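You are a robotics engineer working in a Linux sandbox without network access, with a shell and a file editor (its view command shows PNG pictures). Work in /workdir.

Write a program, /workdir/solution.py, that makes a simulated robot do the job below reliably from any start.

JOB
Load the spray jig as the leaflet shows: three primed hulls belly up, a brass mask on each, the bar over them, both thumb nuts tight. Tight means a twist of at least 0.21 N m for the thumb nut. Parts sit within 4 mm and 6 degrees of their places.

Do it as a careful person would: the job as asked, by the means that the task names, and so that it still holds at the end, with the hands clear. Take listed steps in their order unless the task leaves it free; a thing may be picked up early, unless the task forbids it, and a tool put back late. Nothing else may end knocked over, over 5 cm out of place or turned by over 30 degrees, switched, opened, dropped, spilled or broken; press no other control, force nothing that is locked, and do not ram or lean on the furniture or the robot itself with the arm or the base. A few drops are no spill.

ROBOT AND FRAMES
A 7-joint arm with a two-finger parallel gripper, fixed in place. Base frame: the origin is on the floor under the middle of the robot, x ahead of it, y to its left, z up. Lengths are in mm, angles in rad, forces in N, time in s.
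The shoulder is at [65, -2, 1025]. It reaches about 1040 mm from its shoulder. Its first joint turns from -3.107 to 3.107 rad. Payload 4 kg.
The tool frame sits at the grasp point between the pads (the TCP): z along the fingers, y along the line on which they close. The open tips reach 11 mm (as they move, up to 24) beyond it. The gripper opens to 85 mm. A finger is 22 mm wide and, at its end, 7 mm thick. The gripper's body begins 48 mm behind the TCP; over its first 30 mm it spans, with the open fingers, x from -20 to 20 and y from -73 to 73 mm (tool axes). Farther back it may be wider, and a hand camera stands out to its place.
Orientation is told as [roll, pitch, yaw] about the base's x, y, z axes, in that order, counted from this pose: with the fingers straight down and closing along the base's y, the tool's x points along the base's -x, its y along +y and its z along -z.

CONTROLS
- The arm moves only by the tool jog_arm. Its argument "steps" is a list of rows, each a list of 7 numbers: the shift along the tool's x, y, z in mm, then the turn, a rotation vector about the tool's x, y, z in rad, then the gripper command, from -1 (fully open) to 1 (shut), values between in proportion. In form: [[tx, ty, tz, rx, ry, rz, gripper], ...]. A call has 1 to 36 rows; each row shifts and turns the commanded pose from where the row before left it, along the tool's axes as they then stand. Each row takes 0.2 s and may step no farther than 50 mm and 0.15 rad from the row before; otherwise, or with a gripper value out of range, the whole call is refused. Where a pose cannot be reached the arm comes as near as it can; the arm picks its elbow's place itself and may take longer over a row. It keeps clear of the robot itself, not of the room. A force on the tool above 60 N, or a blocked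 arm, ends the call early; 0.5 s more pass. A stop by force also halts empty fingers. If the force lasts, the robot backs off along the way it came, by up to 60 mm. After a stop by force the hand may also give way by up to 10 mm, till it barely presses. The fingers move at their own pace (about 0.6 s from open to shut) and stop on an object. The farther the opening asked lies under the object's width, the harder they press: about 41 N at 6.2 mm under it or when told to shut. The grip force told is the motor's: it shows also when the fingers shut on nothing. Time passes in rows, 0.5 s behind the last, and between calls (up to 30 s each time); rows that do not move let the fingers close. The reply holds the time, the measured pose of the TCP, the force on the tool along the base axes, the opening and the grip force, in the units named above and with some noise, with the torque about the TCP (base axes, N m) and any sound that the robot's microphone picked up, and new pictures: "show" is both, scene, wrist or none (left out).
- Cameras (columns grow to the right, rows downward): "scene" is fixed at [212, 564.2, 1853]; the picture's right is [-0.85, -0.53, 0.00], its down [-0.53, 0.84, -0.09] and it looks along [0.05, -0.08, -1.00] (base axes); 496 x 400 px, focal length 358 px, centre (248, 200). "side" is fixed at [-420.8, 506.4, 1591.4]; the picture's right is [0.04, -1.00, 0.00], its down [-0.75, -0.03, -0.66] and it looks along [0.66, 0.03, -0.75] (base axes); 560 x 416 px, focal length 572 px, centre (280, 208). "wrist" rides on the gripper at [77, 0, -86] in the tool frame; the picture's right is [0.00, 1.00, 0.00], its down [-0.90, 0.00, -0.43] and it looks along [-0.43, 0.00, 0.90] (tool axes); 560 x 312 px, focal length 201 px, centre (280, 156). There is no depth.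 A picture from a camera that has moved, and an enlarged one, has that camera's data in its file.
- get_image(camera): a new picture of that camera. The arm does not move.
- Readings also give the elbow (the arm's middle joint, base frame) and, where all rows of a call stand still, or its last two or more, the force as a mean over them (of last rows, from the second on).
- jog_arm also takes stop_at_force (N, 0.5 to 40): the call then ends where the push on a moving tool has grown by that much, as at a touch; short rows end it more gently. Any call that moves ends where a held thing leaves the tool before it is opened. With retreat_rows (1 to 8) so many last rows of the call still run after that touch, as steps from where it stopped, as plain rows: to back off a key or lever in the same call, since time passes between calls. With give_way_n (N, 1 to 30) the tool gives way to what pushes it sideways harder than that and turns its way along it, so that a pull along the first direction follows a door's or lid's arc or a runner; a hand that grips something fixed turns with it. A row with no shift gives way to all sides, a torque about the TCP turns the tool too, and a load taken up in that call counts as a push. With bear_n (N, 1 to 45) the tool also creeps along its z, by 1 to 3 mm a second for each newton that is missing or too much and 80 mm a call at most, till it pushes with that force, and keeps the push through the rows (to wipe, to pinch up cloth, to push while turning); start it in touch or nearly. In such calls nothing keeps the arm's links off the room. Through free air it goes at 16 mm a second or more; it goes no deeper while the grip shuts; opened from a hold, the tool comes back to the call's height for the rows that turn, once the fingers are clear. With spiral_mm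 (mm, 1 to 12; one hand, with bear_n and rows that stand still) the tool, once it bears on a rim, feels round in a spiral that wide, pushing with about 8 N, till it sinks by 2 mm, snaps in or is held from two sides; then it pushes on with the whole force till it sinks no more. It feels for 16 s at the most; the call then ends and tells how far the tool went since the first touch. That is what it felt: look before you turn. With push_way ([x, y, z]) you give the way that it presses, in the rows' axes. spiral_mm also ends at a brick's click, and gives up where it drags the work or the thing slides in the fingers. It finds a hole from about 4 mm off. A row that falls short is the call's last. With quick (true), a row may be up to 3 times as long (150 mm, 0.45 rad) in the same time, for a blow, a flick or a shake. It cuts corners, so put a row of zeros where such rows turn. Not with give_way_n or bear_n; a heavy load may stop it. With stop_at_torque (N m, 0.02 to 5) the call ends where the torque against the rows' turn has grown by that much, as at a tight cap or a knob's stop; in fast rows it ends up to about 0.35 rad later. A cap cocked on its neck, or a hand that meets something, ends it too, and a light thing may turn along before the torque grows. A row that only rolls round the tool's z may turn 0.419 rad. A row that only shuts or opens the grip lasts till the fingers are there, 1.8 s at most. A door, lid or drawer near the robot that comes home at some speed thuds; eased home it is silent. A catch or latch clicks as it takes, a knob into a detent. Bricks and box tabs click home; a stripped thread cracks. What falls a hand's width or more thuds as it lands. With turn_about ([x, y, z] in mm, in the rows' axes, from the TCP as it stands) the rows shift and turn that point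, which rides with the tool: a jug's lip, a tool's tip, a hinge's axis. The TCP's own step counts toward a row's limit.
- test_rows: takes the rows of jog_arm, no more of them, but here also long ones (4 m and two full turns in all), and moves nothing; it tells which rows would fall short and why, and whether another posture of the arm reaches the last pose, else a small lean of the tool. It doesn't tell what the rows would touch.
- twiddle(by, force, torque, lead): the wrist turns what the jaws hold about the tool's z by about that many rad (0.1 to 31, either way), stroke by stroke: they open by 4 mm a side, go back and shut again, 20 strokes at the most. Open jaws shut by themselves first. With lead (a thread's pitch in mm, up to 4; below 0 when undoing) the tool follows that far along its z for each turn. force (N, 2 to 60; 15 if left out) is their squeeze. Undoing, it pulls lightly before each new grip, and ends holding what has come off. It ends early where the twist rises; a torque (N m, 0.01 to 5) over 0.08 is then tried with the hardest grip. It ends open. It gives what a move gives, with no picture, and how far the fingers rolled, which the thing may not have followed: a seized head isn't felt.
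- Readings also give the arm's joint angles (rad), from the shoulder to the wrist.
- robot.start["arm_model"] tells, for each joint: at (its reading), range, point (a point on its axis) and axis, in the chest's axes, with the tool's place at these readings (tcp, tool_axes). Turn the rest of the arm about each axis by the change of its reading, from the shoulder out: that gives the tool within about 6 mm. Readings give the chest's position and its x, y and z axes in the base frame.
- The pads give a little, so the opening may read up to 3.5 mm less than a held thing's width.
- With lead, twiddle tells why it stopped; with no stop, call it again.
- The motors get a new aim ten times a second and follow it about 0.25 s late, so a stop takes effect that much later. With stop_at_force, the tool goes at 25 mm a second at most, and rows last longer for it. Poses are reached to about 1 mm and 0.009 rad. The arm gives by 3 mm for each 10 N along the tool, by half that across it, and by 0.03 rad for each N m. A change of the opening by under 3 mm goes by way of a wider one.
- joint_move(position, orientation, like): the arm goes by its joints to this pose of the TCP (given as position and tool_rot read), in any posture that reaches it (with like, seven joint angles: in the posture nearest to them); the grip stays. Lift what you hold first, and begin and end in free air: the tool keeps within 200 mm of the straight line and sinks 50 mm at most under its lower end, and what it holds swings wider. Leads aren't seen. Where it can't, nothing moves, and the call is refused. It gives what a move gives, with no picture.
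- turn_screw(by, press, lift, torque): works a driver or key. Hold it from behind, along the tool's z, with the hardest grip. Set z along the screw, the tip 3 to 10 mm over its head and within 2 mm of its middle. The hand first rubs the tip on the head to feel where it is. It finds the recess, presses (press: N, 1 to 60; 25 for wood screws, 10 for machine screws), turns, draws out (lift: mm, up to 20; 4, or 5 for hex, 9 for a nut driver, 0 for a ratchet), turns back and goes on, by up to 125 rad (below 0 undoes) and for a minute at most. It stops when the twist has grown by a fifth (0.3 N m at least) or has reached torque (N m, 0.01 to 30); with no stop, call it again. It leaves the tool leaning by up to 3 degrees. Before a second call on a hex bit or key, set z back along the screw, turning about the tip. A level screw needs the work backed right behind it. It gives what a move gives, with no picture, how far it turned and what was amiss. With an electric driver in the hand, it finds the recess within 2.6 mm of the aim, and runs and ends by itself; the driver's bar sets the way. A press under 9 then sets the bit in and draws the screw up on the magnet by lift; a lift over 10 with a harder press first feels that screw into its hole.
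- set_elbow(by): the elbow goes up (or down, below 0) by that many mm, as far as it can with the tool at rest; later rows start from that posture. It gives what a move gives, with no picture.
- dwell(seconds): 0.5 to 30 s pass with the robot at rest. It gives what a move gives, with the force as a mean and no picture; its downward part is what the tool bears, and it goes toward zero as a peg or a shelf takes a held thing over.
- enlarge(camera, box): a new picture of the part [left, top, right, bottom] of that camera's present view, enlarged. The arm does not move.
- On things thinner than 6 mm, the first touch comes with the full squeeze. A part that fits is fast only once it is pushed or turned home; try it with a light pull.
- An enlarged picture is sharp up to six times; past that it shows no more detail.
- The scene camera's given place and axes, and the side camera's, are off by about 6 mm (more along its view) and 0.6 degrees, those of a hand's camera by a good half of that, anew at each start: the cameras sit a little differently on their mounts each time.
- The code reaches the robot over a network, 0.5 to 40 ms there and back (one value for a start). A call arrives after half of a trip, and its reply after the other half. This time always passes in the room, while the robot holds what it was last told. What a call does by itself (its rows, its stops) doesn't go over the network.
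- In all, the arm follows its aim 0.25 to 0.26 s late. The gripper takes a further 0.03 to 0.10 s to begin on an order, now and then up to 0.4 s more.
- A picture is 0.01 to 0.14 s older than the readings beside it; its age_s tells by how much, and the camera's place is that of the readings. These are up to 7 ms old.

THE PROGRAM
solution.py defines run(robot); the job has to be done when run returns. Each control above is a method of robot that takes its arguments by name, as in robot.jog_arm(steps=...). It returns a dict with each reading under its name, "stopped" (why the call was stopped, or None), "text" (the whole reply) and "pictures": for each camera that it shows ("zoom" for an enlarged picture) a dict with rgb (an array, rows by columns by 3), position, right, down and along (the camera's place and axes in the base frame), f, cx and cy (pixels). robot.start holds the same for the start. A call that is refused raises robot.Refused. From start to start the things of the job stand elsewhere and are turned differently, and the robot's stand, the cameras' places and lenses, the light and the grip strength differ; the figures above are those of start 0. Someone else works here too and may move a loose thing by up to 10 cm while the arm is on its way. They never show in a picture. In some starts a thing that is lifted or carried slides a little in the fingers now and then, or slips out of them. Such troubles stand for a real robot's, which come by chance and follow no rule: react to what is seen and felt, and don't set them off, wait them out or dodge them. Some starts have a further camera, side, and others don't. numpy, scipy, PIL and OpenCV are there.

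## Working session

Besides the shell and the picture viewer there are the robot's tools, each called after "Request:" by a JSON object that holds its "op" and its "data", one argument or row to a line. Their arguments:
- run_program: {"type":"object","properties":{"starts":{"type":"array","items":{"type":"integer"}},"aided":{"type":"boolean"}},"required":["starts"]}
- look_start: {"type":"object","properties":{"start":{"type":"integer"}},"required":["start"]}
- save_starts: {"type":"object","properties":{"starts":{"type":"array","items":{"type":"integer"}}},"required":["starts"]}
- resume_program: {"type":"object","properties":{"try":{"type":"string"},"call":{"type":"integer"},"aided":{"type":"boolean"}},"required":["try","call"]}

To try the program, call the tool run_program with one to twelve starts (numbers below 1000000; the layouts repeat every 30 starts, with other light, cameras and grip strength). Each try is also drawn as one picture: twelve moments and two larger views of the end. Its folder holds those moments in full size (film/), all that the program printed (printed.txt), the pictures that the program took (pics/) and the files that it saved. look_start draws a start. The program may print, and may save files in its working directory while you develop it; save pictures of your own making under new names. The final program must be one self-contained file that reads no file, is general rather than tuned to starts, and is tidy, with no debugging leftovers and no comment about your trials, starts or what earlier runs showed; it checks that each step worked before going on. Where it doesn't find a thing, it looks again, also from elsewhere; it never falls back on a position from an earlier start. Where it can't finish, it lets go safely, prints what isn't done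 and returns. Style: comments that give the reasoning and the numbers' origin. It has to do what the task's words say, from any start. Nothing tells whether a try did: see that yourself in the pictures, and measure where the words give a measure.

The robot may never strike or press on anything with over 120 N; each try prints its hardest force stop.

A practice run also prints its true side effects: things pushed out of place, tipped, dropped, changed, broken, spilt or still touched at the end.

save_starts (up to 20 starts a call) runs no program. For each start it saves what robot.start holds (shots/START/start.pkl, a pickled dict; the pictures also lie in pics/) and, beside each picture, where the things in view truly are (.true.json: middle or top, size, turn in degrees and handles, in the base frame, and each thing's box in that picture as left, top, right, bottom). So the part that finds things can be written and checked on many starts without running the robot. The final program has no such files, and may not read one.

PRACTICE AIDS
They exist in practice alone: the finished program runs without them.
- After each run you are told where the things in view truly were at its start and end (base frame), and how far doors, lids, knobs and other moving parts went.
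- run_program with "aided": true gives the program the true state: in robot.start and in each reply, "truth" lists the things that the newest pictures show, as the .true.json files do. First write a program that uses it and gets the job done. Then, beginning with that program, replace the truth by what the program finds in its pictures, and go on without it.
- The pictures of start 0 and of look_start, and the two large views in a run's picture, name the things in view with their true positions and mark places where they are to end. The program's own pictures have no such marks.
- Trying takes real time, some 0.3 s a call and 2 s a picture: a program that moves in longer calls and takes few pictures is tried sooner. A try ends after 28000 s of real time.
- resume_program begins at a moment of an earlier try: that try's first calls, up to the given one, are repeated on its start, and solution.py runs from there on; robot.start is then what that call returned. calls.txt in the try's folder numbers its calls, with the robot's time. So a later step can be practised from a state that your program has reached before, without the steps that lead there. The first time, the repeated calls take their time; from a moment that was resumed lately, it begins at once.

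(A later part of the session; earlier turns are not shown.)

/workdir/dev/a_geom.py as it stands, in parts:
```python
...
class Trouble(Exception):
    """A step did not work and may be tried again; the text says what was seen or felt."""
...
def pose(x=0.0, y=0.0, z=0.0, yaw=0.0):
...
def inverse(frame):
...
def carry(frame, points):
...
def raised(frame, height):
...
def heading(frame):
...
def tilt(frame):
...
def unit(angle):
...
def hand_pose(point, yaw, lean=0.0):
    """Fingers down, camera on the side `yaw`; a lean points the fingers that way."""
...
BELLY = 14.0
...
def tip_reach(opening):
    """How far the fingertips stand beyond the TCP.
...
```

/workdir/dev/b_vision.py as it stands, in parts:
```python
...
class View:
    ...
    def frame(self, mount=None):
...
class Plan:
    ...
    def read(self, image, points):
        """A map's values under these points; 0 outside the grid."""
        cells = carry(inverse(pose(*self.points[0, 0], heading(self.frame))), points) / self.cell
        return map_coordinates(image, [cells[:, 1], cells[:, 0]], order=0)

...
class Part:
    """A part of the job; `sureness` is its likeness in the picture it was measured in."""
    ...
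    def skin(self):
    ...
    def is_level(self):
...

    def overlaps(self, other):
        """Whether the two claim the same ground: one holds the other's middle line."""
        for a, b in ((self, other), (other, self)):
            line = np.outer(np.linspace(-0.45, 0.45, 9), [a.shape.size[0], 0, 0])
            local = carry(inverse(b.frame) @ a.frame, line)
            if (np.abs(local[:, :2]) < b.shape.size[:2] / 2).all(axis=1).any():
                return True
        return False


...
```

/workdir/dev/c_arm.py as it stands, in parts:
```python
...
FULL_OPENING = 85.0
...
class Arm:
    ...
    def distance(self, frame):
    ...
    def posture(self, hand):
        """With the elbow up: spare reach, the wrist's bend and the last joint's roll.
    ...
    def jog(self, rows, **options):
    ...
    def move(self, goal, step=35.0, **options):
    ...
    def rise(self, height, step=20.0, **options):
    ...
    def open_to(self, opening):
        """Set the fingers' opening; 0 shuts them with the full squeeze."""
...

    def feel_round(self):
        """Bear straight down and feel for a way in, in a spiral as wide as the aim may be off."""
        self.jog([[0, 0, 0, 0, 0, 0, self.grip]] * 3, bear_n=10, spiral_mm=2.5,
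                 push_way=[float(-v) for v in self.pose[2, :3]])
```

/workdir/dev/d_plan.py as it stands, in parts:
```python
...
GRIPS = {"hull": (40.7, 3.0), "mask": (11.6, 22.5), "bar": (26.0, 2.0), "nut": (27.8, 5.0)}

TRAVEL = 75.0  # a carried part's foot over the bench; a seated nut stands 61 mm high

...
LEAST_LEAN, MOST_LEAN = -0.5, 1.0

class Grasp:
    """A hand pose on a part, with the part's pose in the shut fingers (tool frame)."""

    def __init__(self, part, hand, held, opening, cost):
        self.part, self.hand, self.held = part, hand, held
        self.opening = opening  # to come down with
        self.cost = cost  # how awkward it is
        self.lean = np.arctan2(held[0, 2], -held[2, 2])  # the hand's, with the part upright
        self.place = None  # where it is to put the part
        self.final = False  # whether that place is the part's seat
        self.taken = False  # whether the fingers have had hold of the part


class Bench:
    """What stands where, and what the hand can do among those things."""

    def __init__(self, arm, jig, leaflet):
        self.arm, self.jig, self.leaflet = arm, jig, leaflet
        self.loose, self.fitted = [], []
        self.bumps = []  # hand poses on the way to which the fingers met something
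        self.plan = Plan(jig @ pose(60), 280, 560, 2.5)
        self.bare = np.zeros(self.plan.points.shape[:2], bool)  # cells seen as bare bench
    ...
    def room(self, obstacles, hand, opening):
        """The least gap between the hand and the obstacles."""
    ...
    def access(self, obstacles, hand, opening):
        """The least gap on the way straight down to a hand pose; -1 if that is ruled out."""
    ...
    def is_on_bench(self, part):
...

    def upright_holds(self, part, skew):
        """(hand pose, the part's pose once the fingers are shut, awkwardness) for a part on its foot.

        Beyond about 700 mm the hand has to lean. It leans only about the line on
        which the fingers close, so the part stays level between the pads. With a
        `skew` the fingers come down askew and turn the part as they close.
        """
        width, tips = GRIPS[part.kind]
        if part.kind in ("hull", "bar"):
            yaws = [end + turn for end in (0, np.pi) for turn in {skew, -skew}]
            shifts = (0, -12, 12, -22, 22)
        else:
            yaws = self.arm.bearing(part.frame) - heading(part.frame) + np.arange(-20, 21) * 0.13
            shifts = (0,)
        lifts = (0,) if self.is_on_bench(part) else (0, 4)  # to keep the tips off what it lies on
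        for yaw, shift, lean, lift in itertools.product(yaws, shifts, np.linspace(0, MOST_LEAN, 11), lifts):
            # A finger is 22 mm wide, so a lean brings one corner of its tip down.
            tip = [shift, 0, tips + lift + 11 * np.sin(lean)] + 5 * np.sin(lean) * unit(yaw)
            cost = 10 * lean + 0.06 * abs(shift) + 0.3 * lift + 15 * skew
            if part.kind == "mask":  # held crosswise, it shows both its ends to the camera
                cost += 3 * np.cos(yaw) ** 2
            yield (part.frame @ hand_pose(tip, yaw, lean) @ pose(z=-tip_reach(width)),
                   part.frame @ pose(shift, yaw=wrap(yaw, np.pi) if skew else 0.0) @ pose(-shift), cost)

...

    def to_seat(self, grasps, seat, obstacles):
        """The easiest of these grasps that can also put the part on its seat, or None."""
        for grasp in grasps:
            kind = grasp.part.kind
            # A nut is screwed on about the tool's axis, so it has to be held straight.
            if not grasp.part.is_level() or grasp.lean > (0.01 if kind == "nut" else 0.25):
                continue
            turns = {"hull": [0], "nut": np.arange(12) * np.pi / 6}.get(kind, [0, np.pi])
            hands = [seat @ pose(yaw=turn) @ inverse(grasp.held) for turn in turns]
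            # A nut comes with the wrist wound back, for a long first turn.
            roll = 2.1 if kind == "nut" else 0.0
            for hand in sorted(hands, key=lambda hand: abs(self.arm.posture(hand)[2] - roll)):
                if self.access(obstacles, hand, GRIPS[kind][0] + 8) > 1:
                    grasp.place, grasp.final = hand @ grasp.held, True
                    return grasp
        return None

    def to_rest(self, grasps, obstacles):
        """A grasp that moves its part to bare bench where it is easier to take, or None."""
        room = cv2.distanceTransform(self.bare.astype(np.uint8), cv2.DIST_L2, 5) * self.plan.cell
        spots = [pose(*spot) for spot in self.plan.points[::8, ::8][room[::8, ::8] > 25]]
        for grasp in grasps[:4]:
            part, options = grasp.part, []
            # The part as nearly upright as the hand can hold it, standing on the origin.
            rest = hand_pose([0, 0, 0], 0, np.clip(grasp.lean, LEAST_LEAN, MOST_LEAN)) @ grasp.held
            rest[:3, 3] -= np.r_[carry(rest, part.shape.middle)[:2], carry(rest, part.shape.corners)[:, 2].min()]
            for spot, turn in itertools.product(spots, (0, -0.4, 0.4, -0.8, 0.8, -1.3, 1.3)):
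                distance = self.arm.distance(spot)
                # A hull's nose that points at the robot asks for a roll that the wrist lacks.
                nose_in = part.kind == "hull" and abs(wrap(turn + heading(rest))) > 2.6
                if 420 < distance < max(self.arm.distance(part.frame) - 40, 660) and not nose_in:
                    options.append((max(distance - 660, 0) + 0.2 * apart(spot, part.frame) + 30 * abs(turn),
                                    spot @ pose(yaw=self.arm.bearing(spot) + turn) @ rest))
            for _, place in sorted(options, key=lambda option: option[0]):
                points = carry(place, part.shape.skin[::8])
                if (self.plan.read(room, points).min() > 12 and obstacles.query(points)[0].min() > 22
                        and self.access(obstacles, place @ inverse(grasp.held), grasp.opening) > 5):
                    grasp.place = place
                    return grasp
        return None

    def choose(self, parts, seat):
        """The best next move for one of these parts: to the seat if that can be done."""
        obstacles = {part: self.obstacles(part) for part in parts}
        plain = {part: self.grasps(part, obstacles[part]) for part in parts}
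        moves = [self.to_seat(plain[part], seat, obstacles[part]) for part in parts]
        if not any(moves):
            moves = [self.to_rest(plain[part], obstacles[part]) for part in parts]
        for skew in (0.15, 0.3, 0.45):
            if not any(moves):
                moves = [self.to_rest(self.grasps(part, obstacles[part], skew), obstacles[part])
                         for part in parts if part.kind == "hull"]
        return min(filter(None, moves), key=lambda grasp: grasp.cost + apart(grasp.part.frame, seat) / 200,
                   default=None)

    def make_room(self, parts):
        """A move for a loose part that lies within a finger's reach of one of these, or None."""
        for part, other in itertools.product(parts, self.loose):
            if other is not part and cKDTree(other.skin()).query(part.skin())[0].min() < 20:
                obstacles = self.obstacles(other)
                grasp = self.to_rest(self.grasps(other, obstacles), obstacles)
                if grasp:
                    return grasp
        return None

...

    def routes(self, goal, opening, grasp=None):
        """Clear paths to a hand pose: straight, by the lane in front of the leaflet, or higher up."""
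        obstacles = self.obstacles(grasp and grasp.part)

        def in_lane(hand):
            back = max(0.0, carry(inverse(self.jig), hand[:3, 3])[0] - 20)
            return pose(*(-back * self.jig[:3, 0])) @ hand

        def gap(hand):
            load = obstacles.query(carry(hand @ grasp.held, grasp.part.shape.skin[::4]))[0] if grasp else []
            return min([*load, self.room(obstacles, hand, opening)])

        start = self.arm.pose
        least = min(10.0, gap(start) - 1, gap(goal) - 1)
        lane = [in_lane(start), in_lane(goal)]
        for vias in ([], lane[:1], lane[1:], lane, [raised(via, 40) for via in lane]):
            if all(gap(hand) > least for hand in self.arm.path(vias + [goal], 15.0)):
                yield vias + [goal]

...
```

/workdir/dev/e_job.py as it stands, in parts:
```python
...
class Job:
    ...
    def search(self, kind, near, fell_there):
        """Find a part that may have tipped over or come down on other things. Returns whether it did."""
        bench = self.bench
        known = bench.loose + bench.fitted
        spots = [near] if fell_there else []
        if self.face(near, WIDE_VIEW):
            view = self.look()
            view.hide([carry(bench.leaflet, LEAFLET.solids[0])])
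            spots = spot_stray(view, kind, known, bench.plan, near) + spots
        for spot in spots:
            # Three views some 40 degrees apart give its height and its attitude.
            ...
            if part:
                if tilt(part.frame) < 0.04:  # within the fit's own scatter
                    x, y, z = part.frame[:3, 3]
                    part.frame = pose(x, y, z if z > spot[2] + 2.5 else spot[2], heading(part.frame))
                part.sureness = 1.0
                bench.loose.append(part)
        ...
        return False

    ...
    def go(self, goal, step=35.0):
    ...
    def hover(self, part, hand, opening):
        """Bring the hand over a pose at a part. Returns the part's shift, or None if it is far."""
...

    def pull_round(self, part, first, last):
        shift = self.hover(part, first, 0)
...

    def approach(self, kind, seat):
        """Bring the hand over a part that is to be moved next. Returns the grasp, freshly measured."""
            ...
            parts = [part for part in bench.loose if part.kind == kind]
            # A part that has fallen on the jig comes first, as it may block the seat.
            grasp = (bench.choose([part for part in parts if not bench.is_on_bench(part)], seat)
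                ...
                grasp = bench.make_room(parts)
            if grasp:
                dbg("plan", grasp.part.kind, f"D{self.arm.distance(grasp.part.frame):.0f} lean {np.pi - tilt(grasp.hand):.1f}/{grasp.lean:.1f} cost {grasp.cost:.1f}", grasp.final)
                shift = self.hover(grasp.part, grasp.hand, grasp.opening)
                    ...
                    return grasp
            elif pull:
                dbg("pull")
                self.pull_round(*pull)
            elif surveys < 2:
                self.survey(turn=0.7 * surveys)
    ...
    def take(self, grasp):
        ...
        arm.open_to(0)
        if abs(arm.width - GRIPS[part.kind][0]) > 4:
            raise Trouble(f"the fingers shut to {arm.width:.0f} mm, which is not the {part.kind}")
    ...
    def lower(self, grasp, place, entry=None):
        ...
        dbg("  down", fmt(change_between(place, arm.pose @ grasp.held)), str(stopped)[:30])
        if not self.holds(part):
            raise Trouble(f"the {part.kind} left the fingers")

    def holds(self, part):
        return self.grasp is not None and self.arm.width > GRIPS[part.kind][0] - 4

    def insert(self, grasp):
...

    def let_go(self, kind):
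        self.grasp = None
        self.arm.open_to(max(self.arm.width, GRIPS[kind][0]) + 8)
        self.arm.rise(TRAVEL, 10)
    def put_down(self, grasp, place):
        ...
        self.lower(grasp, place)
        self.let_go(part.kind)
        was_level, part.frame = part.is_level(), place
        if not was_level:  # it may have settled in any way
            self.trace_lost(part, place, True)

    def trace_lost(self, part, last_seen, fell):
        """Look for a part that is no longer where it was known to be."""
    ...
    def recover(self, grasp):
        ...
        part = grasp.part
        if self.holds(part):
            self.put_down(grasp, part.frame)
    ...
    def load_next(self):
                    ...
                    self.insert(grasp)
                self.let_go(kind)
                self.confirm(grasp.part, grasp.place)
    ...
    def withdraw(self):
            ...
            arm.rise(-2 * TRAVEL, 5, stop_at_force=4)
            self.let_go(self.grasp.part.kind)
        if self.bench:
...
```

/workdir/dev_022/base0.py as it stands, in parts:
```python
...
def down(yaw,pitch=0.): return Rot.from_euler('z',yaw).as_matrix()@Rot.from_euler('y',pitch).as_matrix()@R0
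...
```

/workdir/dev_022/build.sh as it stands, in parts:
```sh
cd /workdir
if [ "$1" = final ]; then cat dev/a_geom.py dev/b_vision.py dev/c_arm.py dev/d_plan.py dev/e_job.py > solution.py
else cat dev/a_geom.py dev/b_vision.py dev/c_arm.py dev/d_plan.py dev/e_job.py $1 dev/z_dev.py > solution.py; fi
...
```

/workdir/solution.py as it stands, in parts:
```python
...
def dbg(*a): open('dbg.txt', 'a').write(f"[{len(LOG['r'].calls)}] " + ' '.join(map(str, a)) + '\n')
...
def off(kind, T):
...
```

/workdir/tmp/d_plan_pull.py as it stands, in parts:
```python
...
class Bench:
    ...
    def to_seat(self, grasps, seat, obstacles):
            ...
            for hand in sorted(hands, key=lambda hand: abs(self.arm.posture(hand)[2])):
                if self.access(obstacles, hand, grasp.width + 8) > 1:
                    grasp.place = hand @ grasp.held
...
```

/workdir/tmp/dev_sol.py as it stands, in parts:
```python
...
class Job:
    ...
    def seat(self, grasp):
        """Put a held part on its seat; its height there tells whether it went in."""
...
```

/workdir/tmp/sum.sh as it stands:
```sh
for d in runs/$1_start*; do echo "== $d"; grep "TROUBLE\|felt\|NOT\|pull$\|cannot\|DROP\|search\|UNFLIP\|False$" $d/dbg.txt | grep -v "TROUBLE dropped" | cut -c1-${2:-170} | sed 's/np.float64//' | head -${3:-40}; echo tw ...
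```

```bash
cd /workdir; python3 - <<'E'
def sub(path, old, new):
    s=open(path).read(); assert s.count(old)==1,(path,old,s.count(old)); open(path,'w').write(s.replace(old,new))
def between(path, a, b, new):
    s=open(path).read(); i=s.index(a); j=s.index(b,i) if b else len(s); open(path,'w').write(s[:i]+new+s[j:])
a='dev/a_geom.py'; b='dev/b_vision.py'; c='dev/c_arm.py'; d='dev/d_plan.py'; e='dev/e_job.py'

between(d,'TRAVEL = 75.0','TRAVEL = 75.0','''# Where a tipped part can be pinched along its own z (middle, width): the whole nut, the
# mask's plate on either side of the block, or from the plate to the peg's top.
PINCHES = {"nut": [((0, 0, 9), 18.0)], "mask": [((-32, 0, 13.8), 1.7), ((32, 0, 13.8), 1.7), ((0, 0, 28), 30.3)]}

# Flat places near the middle where fingertips can bear on a part to drag it.
DRAG_POINTS = {"hull": [(0, 0, BELLY)], "mask": [(-27, 0, 14.7), (27, 0, 14.7)],
               "bar": [(-20, 0, 10), (20, 0, 10)], "nut": [(0, 0, 18)]}

''')
between(d,'class Grasp:','class Bench:','''class Grasp:
    """A hand pose on a part, and what is to be done with it."""

    def __init__(self, part, hand, width, lean, cost):
        self.part, self.hand = part, hand
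        self.held = inverse(hand) @ part.frame  # the part in the tool frame
        self.width = width  # between the pads
        self.lean = lean  # the hand's, when it sets the part down
        self.cost = cost  # how awkward it is
        self.opening = None  # to come down with
        self.place = None  # where it is to put the part
        self.final = False  # whether that place is the part's seat
        self.taken = False  # whether the fingers have had hold of the part


''')
between(d,'    def upright_holds','    def to_seat','''    def upright_grasps(self, part):
        """Grasps for a part that stands on its foot.

        Beyond about 700 mm the hand has to lean. It leans only about the line on
        which the fingers close, so the part stays level between the pads.
        """
        width, tips = GRIPS[part.kind]
        if part.kind in ("hull", "bar"):
            yaws, shifts = (0, np.pi), (0, -12, 12, -22, 22)
        else:
            yaws, shifts = self.arm.bearing(part.frame) - heading(part.frame) + np.arange(-20, 21) * 0.13, (0,)
        lifts = (0,) if self.is_on_bench(part) else (0, 4)  # to keep the tips off what it lies on
        for yaw, shift, lean, lift in itertools.product(yaws, shifts, np.linspace(0, MOST_LEAN, 11), lifts):
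            # A finger is 22 mm wide, so a lean brings one corner of its tip down.
            tip = [shift, 0, tips + lift + 11 * np.sin(lean)] + 5 * np.sin(lean) * unit(yaw)
            cost = 10 * lean + 0.06 * abs(shift) + 0.3 * lift
            if part.kind == "mask":  # held crosswise, it shows both its ends to the camera
                cost += 3 * np.cos(yaw) ** 2
            yield Grasp(part, part.frame @ hand_pose(tip, yaw, lean) @ pose(z=-tip_reach(width)), width, lean, cost)

    def tipped_grasps(self, part):
        """Grasps for a nut or a mask that has tipped over.

        With the fingers closed level across its axis, a change of the lean turns it
        toward upright. Failing that, a pinch along the axis gets it to open ground.
        """
        axis, width = part.frame[:3, 2], GRIPS[part.kind][0]
        yaws = np.arctan2(axis[1], axis[0]) + np.arange(12) * np.pi / 6
        middle = carry(part.frame, [0, 0, {"nut": 13, "mask": 34}[part.kind]])  # of the knob or the peg
        for yaw, lean, depth in itertools.product(
                yaws if axis[2] < -0.97 else yaws[::6], np.linspace(LEAST_LEAN, MOST_LEAN, 16), (7, 4, 1)):
            hand = hand_pose(middle, yaw, lean) @ pose(z=depth - tip_reach(width))
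            needed = np.arctan2(axis @ hand[:3, 0], -axis @ hand[:3, 2])
            possible = np.clip(needed, LEAST_LEAN, MOST_LEAN)
            yield Grasp(part, hand, width, possible, 15 * abs(needed - possible) + 3 * abs(lean) - depth)
        if abs(axis[2]) < 0.6:
            for (point, width), yaw, lean, depth in itertools.product(
                    PINCHES[part.kind], yaws[3::6], (0, 0.3, 0.6), (7, 2, -3, -7)):
                hand = hand_pose(carry(part.frame, point), yaw, lean) @ pose(z=depth - tip_reach(width))
                yield Grasp(part, hand, width, lean, 40 + 3 * lean - depth)

    def grasps(self, part, obstacles):
        """The ways to take hold of a part that keep clear of other things, easiest first."""
        own, found = cKDTree(part.skin()), []
        for grasp in self.tipped_grasps(part) if part.is_tipped() else self.upright_grasps(part):
            bumps = sum(np.abs(bump - grasp.hand)[:3].dot([30, 30, 30, 1]).max() < 10 for bump in self.bumps)
            options = []
            for play in (16, 7):
                gap = self.access(obstacles, grasp.hand, grasp.width + play)
                if gap > 2 and self.room(own, grasp.hand, grasp.width + play) > 0:
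                    options.append((0.2 * (16 - play) + 0.3 * max(0, 10 - gap), grasp.width + play))
                if gap > 10 or gap == -1:
                    break
            if options:
                tightness, grasp.opening = min(options)
                grasp.cost += tightness + 0.2 * self.arm.posture(grasp.hand)[2] ** 2 + 5 * bumps
                found.append(grasp)
        return sorted(found, key=lambda grasp: grasp.cost)

''')
sub(d,"self.access(obstacles, hand, GRIPS[kind][0] + 8) > 1","self.access(obstacles, hand, grasp.width + 8) > 1")
sub(d,'''            # The part as nearly upright as the hand can hold it, standing on the origin.
            rest = hand_pose([0, 0, 0], 0, np.clip(grasp.lean, LEAST_LEAN, MOST_LEAN)) @ grasp.held
''','''            rest = hand_pose([0, 0, 0], 0, grasp.lean) @ grasp.held  # then brought to stand on the origin
''')
sub(d,'''        for skew in (0.15, 0.3, 0.45):
            if not any(moves):
                moves = [self.to_rest(self.grasps(part, obstacles[part], skew), obstacles[part])
                         for part in parts if part.kind == "hull"]
''','')
between(d,'    def make_room','    def routes','''    def drag(self, part):
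        """(part, first hand pose, shift) for shut fingertips that slide a part to where it can be taken."""
        obstacles, own, points = self.obstacles(part), cKDTree(part.skin()), part.skin()[::4]
        bearing = self.arm.bearing(part.frame)
        hands = []
        for lean, turn, point in itertools.product(np.linspace(0, MOST_LEAN, 11), (0, -0.3, 0.3, -0.8, 0.8, -1.5, 1.5),
                                                   carry(part.frame, DRAG_POINTS[part.kind])):
            corner = 11 * (np.cos(lean) * unit(bearing + turn) + [0, 0, np.sin(lean)]) if lean else 0
            hand = hand_pose(point + corner, bearing + turn, lean) @ pose(z=-tip_reach(0))
            if self.access(obstacles, hand, 0) > 3 and self.room(own, raised(hand, 5), 0) > 0:
                hands.append(hand)
        least = min(obstacles.query(points)[0].min() - 1, 8.0)
        for length, way in itertools.product((25, 60, 100, 150, 200), sorted(np.arange(-7, 9) * np.pi / 8, key=abs)):
            shift = -length * unit(bearing + way)
            swept = np.concatenate([points + share * shift for share in np.linspace(0, 1, length // 10 + 2)])
            # The part itself hides the bench up to about 20 mm around it.
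            unseen = swept[self.plan.read(self.bare, swept) == 0]
            if obstacles.query(swept)[0].min() < least or (own.query(unseen)[0] > 20).any():
                continue
            hand = next((hand for hand in hands if self.access(obstacles, pose(*shift) @ hand, 0) > 3), None)
            # It may turn a little on the way, and should be within reach all the same.
            if hand is not None and all(self.grasps(Part(part.kind, pose(*shift) @ part.frame @ pose(yaw=turn)), obstacles)
                                        for turn in (0, -length / 500, length / 500)):
                return part, hand, shift
        return None

''')
sub(b,'''        return map_coordinates(image, [cells[:, 1], cells[:, 0]], order=0)''','''        return map_coordinates(image.astype(np.float32), [cells[:, 1], cells[:, 0]], order=0)''')
sub(b,'''    def overlaps(self, other):''','''    def is_tipped(self):
        return self.kind in ("mask", "nut") and tilt(self.frame) > 0.5

    def overlaps(self, other):''')
sub(c,'''    def feel_round(self):
        """Bear straight down and feel for a way in, in a spiral as wide as the aim may be off."""
        self.jog([[0, 0, 0, 0, 0, 0, self.grip]] * 3, bear_n=10, spiral_mm=2.5,
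                 push_way=[float(-v) for v in self.pose[2, :3]])''','''    def downward(self):
        """The base's -z in the tool's axes."""
        return (-self.pose[2, :3]).tolist()

    def feel_round(self):
        """Bear straight down and feel for a way in, in a spiral as wide as the aim may be off."""
        self.jog([[0, 0, 0, 0, 0, 0, self.grip]] * 3, bear_n=10, spiral_mm=2.5, push_way=self.downward())''')
between(e,'    def pull_round','    def approach','''    def drag(self, part, hand, shift):
        """Slide a part along the bench; under 6 N the fingertips hold it better than the bench does."""
        arm = self.arm
        moved = self.hover(part, hand, 0)
        if moved is not None:
            self.go(raised(moved @ hand, 10), 10)
            arm.move(raised(moved @ hand, -5), 2, stop_at_force=3)
            arm.move(pose(*shift) @ arm.pose, 6, bear_n=6, push_way=arm.downward())
            dbg("dragged", arm.reply["stopped"], arm.reply["ft_force"])
            arm.rise(TRAVEL)
            self.trace_lost(part, pose(*shift) @ part.frame, False)

''')
between(e,'            # A part that has fallen on the jig comes first','            if grasp:\n                dbg("plan"','''            on_bench = [part for part in parts if bench.is_on_bench(part)]
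            # A part that has fallen on the jig comes first, as it may block the seat.
            grasp = bench.choose([part for part in parts if part not in on_bench], seat) or bench.choose(on_bench, seat)
            drag = None if grasp else next(filter(None, map(bench.drag, on_bench)), None)
''')
sub(e,'''            elif pull:
                dbg("pull")
                self.pull_round(*pull)
''','''            elif drag:
                dbg("DRAG", kind, f"D{self.arm.distance(drag[0].frame):.0f} lean {np.pi - tilt(drag[1]):.1f}", drag[2].round())
                self.drag(*drag)
''')
sub(e,"if abs(arm.width - GRIPS[part.kind][0]) > 4:","if abs(arm.width - grasp.width) > 4:")
sub(e,'''        if not self.holds(part):
            raise Trouble(f"the {part.kind} left the fingers")

    def holds(self, part):
        return self.grasp is not None and self.arm.width > GRIPS[part.kind][0] - 4
''','''        if not self.is_holding():
            raise Trouble(f"the {part.kind} left the fingers")

    def is_holding(self):
        """The pads give by up to 3.5 mm; shut on nothing, they read under 0.5 mm."""
        return self.grasp is not None and self.arm.width > max(self.grasp.width - 4, 0.7)
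''')
sub(e,"        if self.holds(part):","        if self.is_holding():")
sub(e,'''    def let_go(self, kind):
        self.grasp = None
        self.arm.open_to(max(self.arm.width, GRIPS[kind][0]) + 8)''','''    def let_go(self, grasp):
        self.grasp = None
        self.arm.open_to(min(max(self.arm.width, grasp.width) + 8, FULL_OPENING))''')
s=open(e).read()
s=s.replace("self.let_go(part.kind)","self.let_go(grasp)").replace("self.let_go(kind)","self.let_go(grasp)").replace("self.let_go(self.grasp.part.kind)","self.let_go(self.grasp)")
open(e,'w').write(s)
sub(e,'''        was_level, part.frame = part.is_level(), place
        if not was_level:  # it may have settled in any way
            self.trace_lost(part, place, True)
''','''        if part.is_tipped() or tilt(place) > 0.01:  # it may have settled in any way
            self.trace_lost(part, place, True)
        else:
            part.frame = place
''')
sub(e,'''                if tilt(part.frame) < 0.04:  # within the fit's own scatter
                    x, y, z = part.frame[:3, 3]
                    part.frame = pose(x, y, z if z > spot[2] + 2.5 else spot[2], heading(part.frame))
''','''                # The fit scatters by up to 1.5 mm in height and 0.12 rad in tilt.
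                x, y, z = part.frame[:3, 3]
                on_bench = z < spot[2] + 2.5
                if tilt(part.frame) < 0.15 and (on_bench or kind == "nut"):
                    part.frame = pose(x, y, spot[2] if on_bench else z, heading(part.frame))
''')
E
sed -i 's/\\|pull\$/\\|DRAG\\|dragged/' tmp/sum.sh; cat tmp/sum.sh; sh dev/build.sh; python3 -m pyflakes solution.py 2>&1 | head -5; ls tmp/*.py | tr '\n' ' '
```

```text
for d in runs/$1_start*; do echo "== $d"; grep "TROUBLE\|felt\|NOT\|DRAG\|dragged\|cannot\|DROP\|search\|UNFLIP\|False$" $d/dbg.txt | grep -v "TROUBLE dropped" | cut -c1-${2:-170} | sed 's/np.float64//' | head -${3:-40}; echo twist $(grep twist $d/dbg.txt | awk '{print $3}'); done
python3.13: No module named pyflakes
tmp/c.py tmp/col.py tmp/d_plan_pull.py tmp/dev_sol.py tmp/f.py tmp/grid.py tmp/j1.py tmp/j2.py tmp/j3.py tmp/leaf.py tmp/leaf2.py tmp/leaf3.py tmp/lg.py tmp/mont.py tmp/ov.py tmp/pl.py tmp/post.py tmp/reach.py tmp/sj.py tmp/t1.py tmp/tab.py tmp/tr.py tmp/v.py tmp/x1.py 
```

```bash
cd /workdir && wc -l dev/*.py && cat dev/build.sh && cat dev/a_geom.py
```

```text
  215 dev/a_geom.py
  458 dev/b_vision.py
   41 dev/base0.py
  143 dev/c_arm.py
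  240 dev/d_plan.py
  559 dev/e_job.py
   89 dev/fit0.py
   36 dev/lib.py
    6 dev/truth.py
   16 dev/y_block.py
   14 dev/y_drag.py
   24 dev/y_drop.py
   38 dev/z_dev.py
 1879 total
cd /workdir
if [ "$1" = final ]; then cat dev/a_geom.py dev/b_vision.py dev/c_arm.py dev/d_plan.py dev/e_job.py > solution.py
else cat dev/a_geom.py dev/b_vision.py dev/c_arm.py dev/d_plan.py dev/e_job.py $1 dev/z_dev.py > solution.py; fi
python3 -c "import ast;ast.parse(open('solution.py').read())"
"""Load the spray jig: three hulls, three masks, the clamp bar, two thumb nuts.

The fixed cameras only say roughly where the jig is. Everything exact comes from
the wrist camera, which is first calibrated on the jig: outlines of simple solid
models are fitted to the edges in its pictures. Each part is measured where it
lies, again in the fingers just above its seat, and once more after release.

Units: mm, rad, N. A pose is a 4 x 4 matrix in the base frame. The jig's frame
lies on the bench under the middle of its plate, x toward the leaflet.
"""
import itertools
from collections import Counter
from contextlib import suppress

import cv2
import numpy as np
from scipy.ndimage import gaussian_filter1d, map_coordinates
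from scipy.optimize import least_squares
from scipy.spatial import ConvexHull, cKDTree
from scipy.spatial.transform import Rotation


class Trouble(Exception):
    """A step did not work and may be tried again; the text says what was seen or felt."""


class Stuck(Exception):
    """The job cannot go on."""


# ---------------------------------------------------------------- poses

def pose(x=0.0, y=0.0, z=0.0, yaw=0.0):
    c, s = np.cos(yaw), np.sin(yaw)
    return np.array([[c, -s, 0, x], [s, c, 0, y], [0, 0, 1, z], [0, 0, 0, 1.0]])


def motion(change):
    """The pose of a shift (first three numbers) and a rotation vector."""
    out = pose(*change[:3])
    out[:3, :3] = Rotation.from_rotvec(change[3:6]).as_matrix()
    return out


def change_between(a, b):
    """Shift and rotation vector that lead from pose a to pose b, in a's axes."""
    step = inverse(a) @ b
    return np.r_[step[:3, 3], Rotation.from_matrix(step[:3, :3]).as_rotvec()]


def inverse(frame):
    return np.linalg.inv(frame)


def carry(frame, points):
    return np.asarray(points, float) @ frame[:3, :3].T + frame[:3, 3]


def raised(frame, height):
    return pose(z=height) @ frame


def heading(frame):
    return np.arctan2(frame[1, 0], frame[0, 0])


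def tilt(frame):
    return np.arccos(np.clip(frame[2, 2], -1, 1))


def apart(a, b):
    """Level distance between two poses."""
    return np.linalg.norm(a[:2, 3] - b[:2, 3])


def wrap(angle, period=2 * np.pi):
    return (angle + period / 2) % period - period / 2


def unit(angle):
    return np.array([np.cos(angle), np.sin(angle), 0.0])


FINGERS_DOWN = np.diag([1.0, -1.0, -1.0, 1.0])


def hand_pose(point, yaw, lean=0.0):
    """Fingers down, camera on the side `yaw`; a lean points the fingers that way."""
    return pose(*point, yaw) @ FINGERS_DOWN @ motion([0, 0, 0, 0, lean, 0])


# ---------------------------------------------------------------- models
# All sizes were measured with the wrist camera, by fitting these same outlines
# to enlarged pictures from several sides; the jig's heights also by touch.

def box(x0, x1, y0, y1, z0, z1):
    return np.array(list(itertools.product((x0, x1), (y0, y1), (z0, z1))), float)


def ring(x, y, radius, z):
    angles = np.linspace(0, 2 * np.pi, 24, endpoint=False)
    return np.c_[x + radius * np.cos(angles), y + radius * np.sin(angles), np.full(24, z)]


def post(x, y, radius, z0, z1, chamfer=0.0):
    return np.r_[ring(x, y, radius, z0), ring(x, y, radius, z1 - chamfer),
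                 ring(x, y, radius - chamfer, z1)]


def prism(profile, half_width):
    return np.array([(x, y, z) for x, z in profile for y in (-half_width, half_width)], float)


class Shape:
    """A thing as convex solids, and the edges by which it is measured.

    `tone` names the picture measure that falls across the solids' outline; only
    the outline above `lowest` is used, as shadows blur the foot of some things.
    `marks` are level outlines (corners, tone, +1 if the tone is higher inside); those
    at height 0 are on the underside.
    """

    def __init__(self, solids, tone=None, lowest=-1.0, marks=()):
        self.solids, self.tone, self.lowest, self.marks = solids, tone, lowest, marks
        self.corners = np.concatenate(solids)
        self.size = np.ptp(self.corners, axis=0)
        self.middle = self.corners.min(axis=0) + self.size / 2
        self.skin = np.concatenate([self._skin(solid) for solid in solids])

    def _skin(self, solid):
        """Points that cover a solid's faces, closely enough to judge clearance."""
        spacing = max(3.0, self.size.max() / 60)
        points = []
        for a, b, c in solid[ConvexHull(solid).simplices]:
            u, v = np.meshgrid(*(np.linspace(0, 1, int(np.linalg.norm(e - a) / spacing) + 2)
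                                 for e in (b, c)))
            keep = u + v <= 1.001
            points.append(a + np.outer(u[keep], b - a) + np.outer(v[keep], c - a))
        points = np.concatenate(points)
        return points[np.unique(np.round(points / spacing * 1.5), axis=0, return_index=True)[1]]


PLATE_TOP, PAD_TOP, POST_TOP, STUD_TOP = 12.0, 17.0, 33.0, 53.4
PAD_YS, STUD_YS = (-66.0, 0.0, 66.0), (-116.0, 116.0)
PADS = Shape([box(-43.7, 43.7, y - 13.1, y + 13.1, PLATE_TOP, PAD_TOP) for y in PAD_YS])
JIG = Shape(
    [box(-62.2, 62.2, -131.2, 131.2, 0, PLATE_TOP), box(-12, 12, -155, 155, 0, 4)]
    + [post(0, y, 9, PLATE_TOP, POST_TOP) for y in STUD_YS]
    + [post(0, y, 4, POST_TOP, STUD_TOP, 1) for y in STUD_YS],
    tone="not green", lowest=PLATE_TOP - 0.1,
    # A pad's white face ends at the foot of its chamfer.
    marks=[(box(-43.1, 43.1, y - 12.5, y + 12.5, 16.4, 16.4), "light", 1) for y in PAD_YS])

# The hull lies belly up, its nose toward +x. The two screw holes in its belly
# tell the nose from the tail.
BELLY = 14.0
HULL_HOLES = np.array([[25.4, 0, BELLY], [-43.7, 0, BELLY]])
HULL = Shape([prism([(-49, 0), (48.7, 0), (47.2, 9.8), (32, 18.1), (-34, 18.1), (-47.8, 12.1)], 20.3)],
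             tone="warm")

MASK = Shape([box(-53.4, 53.4, -13.4, 13.4, 13, 14.7), box(-53.4, -51.6, -13.4, 13.4, 0, 14.7),
              box(51.6, 53.4, -13.4, 13.4, 0, 14.7), box(-13, 13, -13.3, 13.3, 14.7, 20),
              post(0, 0, 5.8, 20, 43.3, 2)], tone="warm")

# The bar's sides are nearly black, so it is measured by its top face alone.
BAR = Shape([box(-131, 131, -13, 13, 0, 10)],
            marks=[(box(-131, 131, -13, 13, 10, 10), "blue", 1)]
            + [(ring(x, 0, 7.0, 10), "blue", -1) for x in PAD_YS]
            + [(ring(x, 0, 4.55, 10), "blue", -1) for x in STUD_YS])

NUT = Shape([post(0, 0, 8.8, 0, 7.5), post(0, 0, 13.9, 7.5, 18, 0.5)], tone="red",
            marks=[(ring(0, 0, 4.2, z), "light", -1) for z in (0, 18)])

# The leaflet's frame lies at the middle of its foot; it leans away from the jig.
LEAFLET = Shape([prism([(0, 0), (0, 6), (170, 268), (193, 0)], 210)])
WALL = Shape([box(210, 215, -500, 500, 0, 400)])  # in the leaflet's frame, just behind it

SHAPES = {"hull": HULL, "mask": MASK, "bar": BAR, "nut": NUT}


def tip_reach(opening):
    """How far the fingertips stand beyond the TCP.

    They swing on 57 mm links, which gives the stated 11 mm open and 24 mm shut.
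    """
    return np.sqrt(57.15 ** 2 - (opening / 2 - 5.4) ** 2) - 32.5


def hand_solids(opening):
    """What the hand hides from its camera, in the tool frame, a little too large."""
    tip, half = tip_reach(opening), opening / 2
    solids = [box(-22, 22, -50, 50, -70, -48)]
    for side in (-1, 1):
        finger = np.r_[box(-12, 12, half - 0.7, half + 8.5, tip + 1, tip + 1),
                       box(-12, 12, half - 0.7, half + 15, tip - 38, tip - 38)]
        links = np.r_[box(-18, 18, half, half + 26, tip - 35, tip - 50),
                      box(-20, 20, 5, 75, -60, -60)]
        solids += [finger * [1, side, 1], links * [1, side, 1]]
    return solids


def hand_balls(opening):
    """The hand, its camera and the wrist as balls (x, y, z, radius) in the tool frame."""
    tip, half = tip_reach(opening), opening / 2
    balls = [(77, 0, -95, 30), (45, 0, -115, 28), (0, 0, -90, 42), (0, 0, -130, 45),
             (0, 0, -180, 52), (0, 0, -230, 56), (0, 0, -290, 70)]
    for side in (-1, 1):
        for x, back in itertools.product((-8, -2.7, 2.7, 8), (3, 9, 16, 23, 30)):
            balls.append((x, side * (half + 3.5 + back / 12), tip - back, 3.5 + back / 12))
        # The knuckles span 73 mm a side when open, and draw in as the fingers shut.
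        balls += [(0, side * (half + 11), tip - 46, 15), (0, side * (half / 2 + 30), -45, 20),
                  (0, side * (44 + half / 5), -70, 22), (45, side * 25, -170, 26)]
    return np.array(balls, float)
```

```bash
cd /workdir && cat dev/c_arm.py
```

```text
# ---------------------------------------------------------------- the arm

FULL_OPENING = 85.0


def hand_angles(frame):
    """A hand pose's yaw, as in hand_pose, and what is left of its turn (tool axes)."""
    yaw = np.arctan2(frame[0, 1], -frame[1, 1])
    return yaw, change_between(hand_pose(frame[:3, 3], yaw), frame)[3:]


class Arm:
    """Moves in base-frame poses.

    Every path begins at the measured pose, so the 1 mm by which a move may miss
    does not add up, and a repeated move takes most of it out.
    """

    def __init__(self, robot):
        self.robot = robot
        self.note(robot.start)
        self.grip = float(1 - 2 * min(self.width, FULL_OPENING) / FULL_OPENING)
        model = robot.start["arm_model"]
        joints = np.array(model["point"])
        self.shoulder = np.r_[joints[0, :2], joints[1, 2]] + robot.start["chest position"]
        self.upper_arm = np.linalg.norm(joints[3] - joints[1])
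        self.forearm = np.linalg.norm(joints[5] - joints[3])
        self.hand_length = np.linalg.norm(model["tcp"] - joints[5])

    def note(self, reply):
        self.reply = reply
        self.pose = pose(*reply["position"])
        self.pose[:3, :3] = Rotation.from_euler("xyz", reply["tool_rot"]).as_matrix() * [-1, 1, -1]
        self.width = reply["width"]
        self.joints = reply["joint angles"]
        return reply

    def bearing(self, frame):
        return np.arctan2(frame[1, 3] - self.shoulder[1], frame[0, 3] - self.shoulder[0])

    def distance(self, frame):
        return np.linalg.norm(frame[:2, 3] - self.shoulder[:2])

    def posture(self, hand):
        """With the elbow up: spare reach, the wrist's bend and the last joint's roll.

        A bend to the side counts half, and an upward one is negative.
        """
        out = hand[:3, 3] - self.hand_length * hand[:3, 2] - self.shoulder
        reach = np.linalg.norm(out)
        out /= reach
        left = unit(np.arctan2(out[1], out[0]) + np.pi / 2)
        dip = np.arccos(np.clip((self.forearm ** 2 + reach ** 2 - self.upper_arm ** 2)
                                / (2 * self.forearm * reach), -1, 1))
        hinge = np.cross(out * np.cos(dip) - np.cross(out, left) * np.sin(dip), hand[:3, 2])
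        roll = np.arctan2(hinge @ hand[:3, 0], -hinge @ hand[:3, 1])
        bend = hinge @ left + 0.5 * np.linalg.norm(np.cross(hinge, left))
        return self.upper_arm + self.forearm - reach, bend, roll

    def at_ease(self, hand):
        """Whether a pose keeps off a straight elbow, a straight wrist and the roll's stop (3.05)."""
        spare, bend, roll = self.posture(hand)
        return spare > 12 and bend > 0.2 and abs(roll) < 2.75

    def path(self, goals, step):
        """Poses one row apart through these goals, turning the way the last joint allows."""
        poses = [self.pose]
        roll = self.joints[6]
        for goal in goals:
            start = poses[-1]
            (yaw0, lean0), (yaw1, lean1) = hand_angles(start), hand_angles(goal)
            turn, end_roll = wrap(yaw1 - yaw0), self.posture(goal)[2]
            if abs(turn) > 0.2:
                needed = end_roll - roll + wrap(self.bearing(goal) - self.bearing(start))
                turn = needed + wrap(turn - needed)
                roll = end_roll
            shift = goal[:3, 3] - start[:3, 3]
            # 0.14 rad keeps under the 0.15 that a row may turn.
            count = int(max(np.linalg.norm(shift) / step,
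                            (abs(turn) + np.linalg.norm(lean1 - lean0)) / 0.14)) + 1
            for share in np.arange(1, count + 1) / count:
                poses.append(hand_pose(start[:3, 3] + share * shift, yaw0 + share * turn)
                             @ motion(np.r_[0, 0, 0, lean0 + share * (lean1 - lean0)]))
        return poses

    def rows(self, poses):
        return [[*map(float, change_between(a, b)), self.grip] for a, b in zip(poses, poses[1:])]

    def can_follow(self, poses):
        """Ask the robot whether it reaches every pose; a long path is thinned to 36 rows."""
        picks = np.unique(np.linspace(0, len(poses) - 1, 37).round().astype(int))
        try:
            reply = self.robot.test_rows(steps=self.rows([poses[k] for k in picks]))
        except self.robot.Refused:
            return False
        return not reply.get("would fall short")

    def follow(self, poses, **options):
        """Run a path. Returns why the robot stopped, or None if it arrived."""
        poses = poses + poses[-1:] * 3  # the arm settles for 0.6 s, so that pictures are true
        for first in range(0, len(poses) - 1, 36):
            part = poses[first:first + 37]
            if self.jog(self.rows(part), **options)["stopped"]:
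                return self.reply["stopped"]
            miss = change_between(part[-1], self.pose)
            if np.linalg.norm(miss[:3]) > 12 or np.linalg.norm(miss[3:]) > 0.06:
                return "the arm fell short"
        return None

    def jog(self, rows, **options):
        return self.note(self.robot.jog_arm(steps=rows, **options))

    def move(self, goal, step=35.0, **options):
        return self.follow(self.path([goal], step), **options)

    def unfold_to(self, goal):
        """Go to a pose by the joints, ending with the elbow up; nothing moves if there is no way."""
        angles = Rotation.from_matrix(goal[:3, :3] * [-1, 1, -1]).as_euler("xyz")
        like = np.array([self.bearing(goal), 0.3, 0, 1.4, 0, 1.2, self.posture(goal)[2]])
        with suppress(self.robot.Refused):
            self.note(self.robot.joint_move(position=goal[:3, 3].tolist(), orientation=angles.tolist(),
                                            like=like.tolist()))

    def rise(self, height, step=20.0, **options):
        return self.move(raised(self.pose, height), step, **options)

    def roll(self, angle):
        """Turn clockwise, seen from above, about the tool's own axis."""
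        count = int(abs(angle) / 0.3) + 1
        return self.jog([[0, 0, 0, 0, 0, float(angle / count), self.grip]] * count)

    def open_to(self, opening):
        """Set the fingers' opening; 0 shuts them with the full squeeze."""
        self.grip = float(1 - 2 * opening / FULL_OPENING)
        self.jog([[0, 0, 0, 0, 0, 0, self.grip]])

    def downward(self):
        """The base's -z in the tool's axes."""
        return (-self.pose[2, :3]).tolist()

    def feel_round(self):
        """Bear straight down and feel for a way in, in a spiral as wide as the aim may be off."""
        self.jog([[0, 0, 0, 0, 0, 0, self.grip]] * 3, bear_n=10, spiral_mm=2.5, push_way=self.downward())
```

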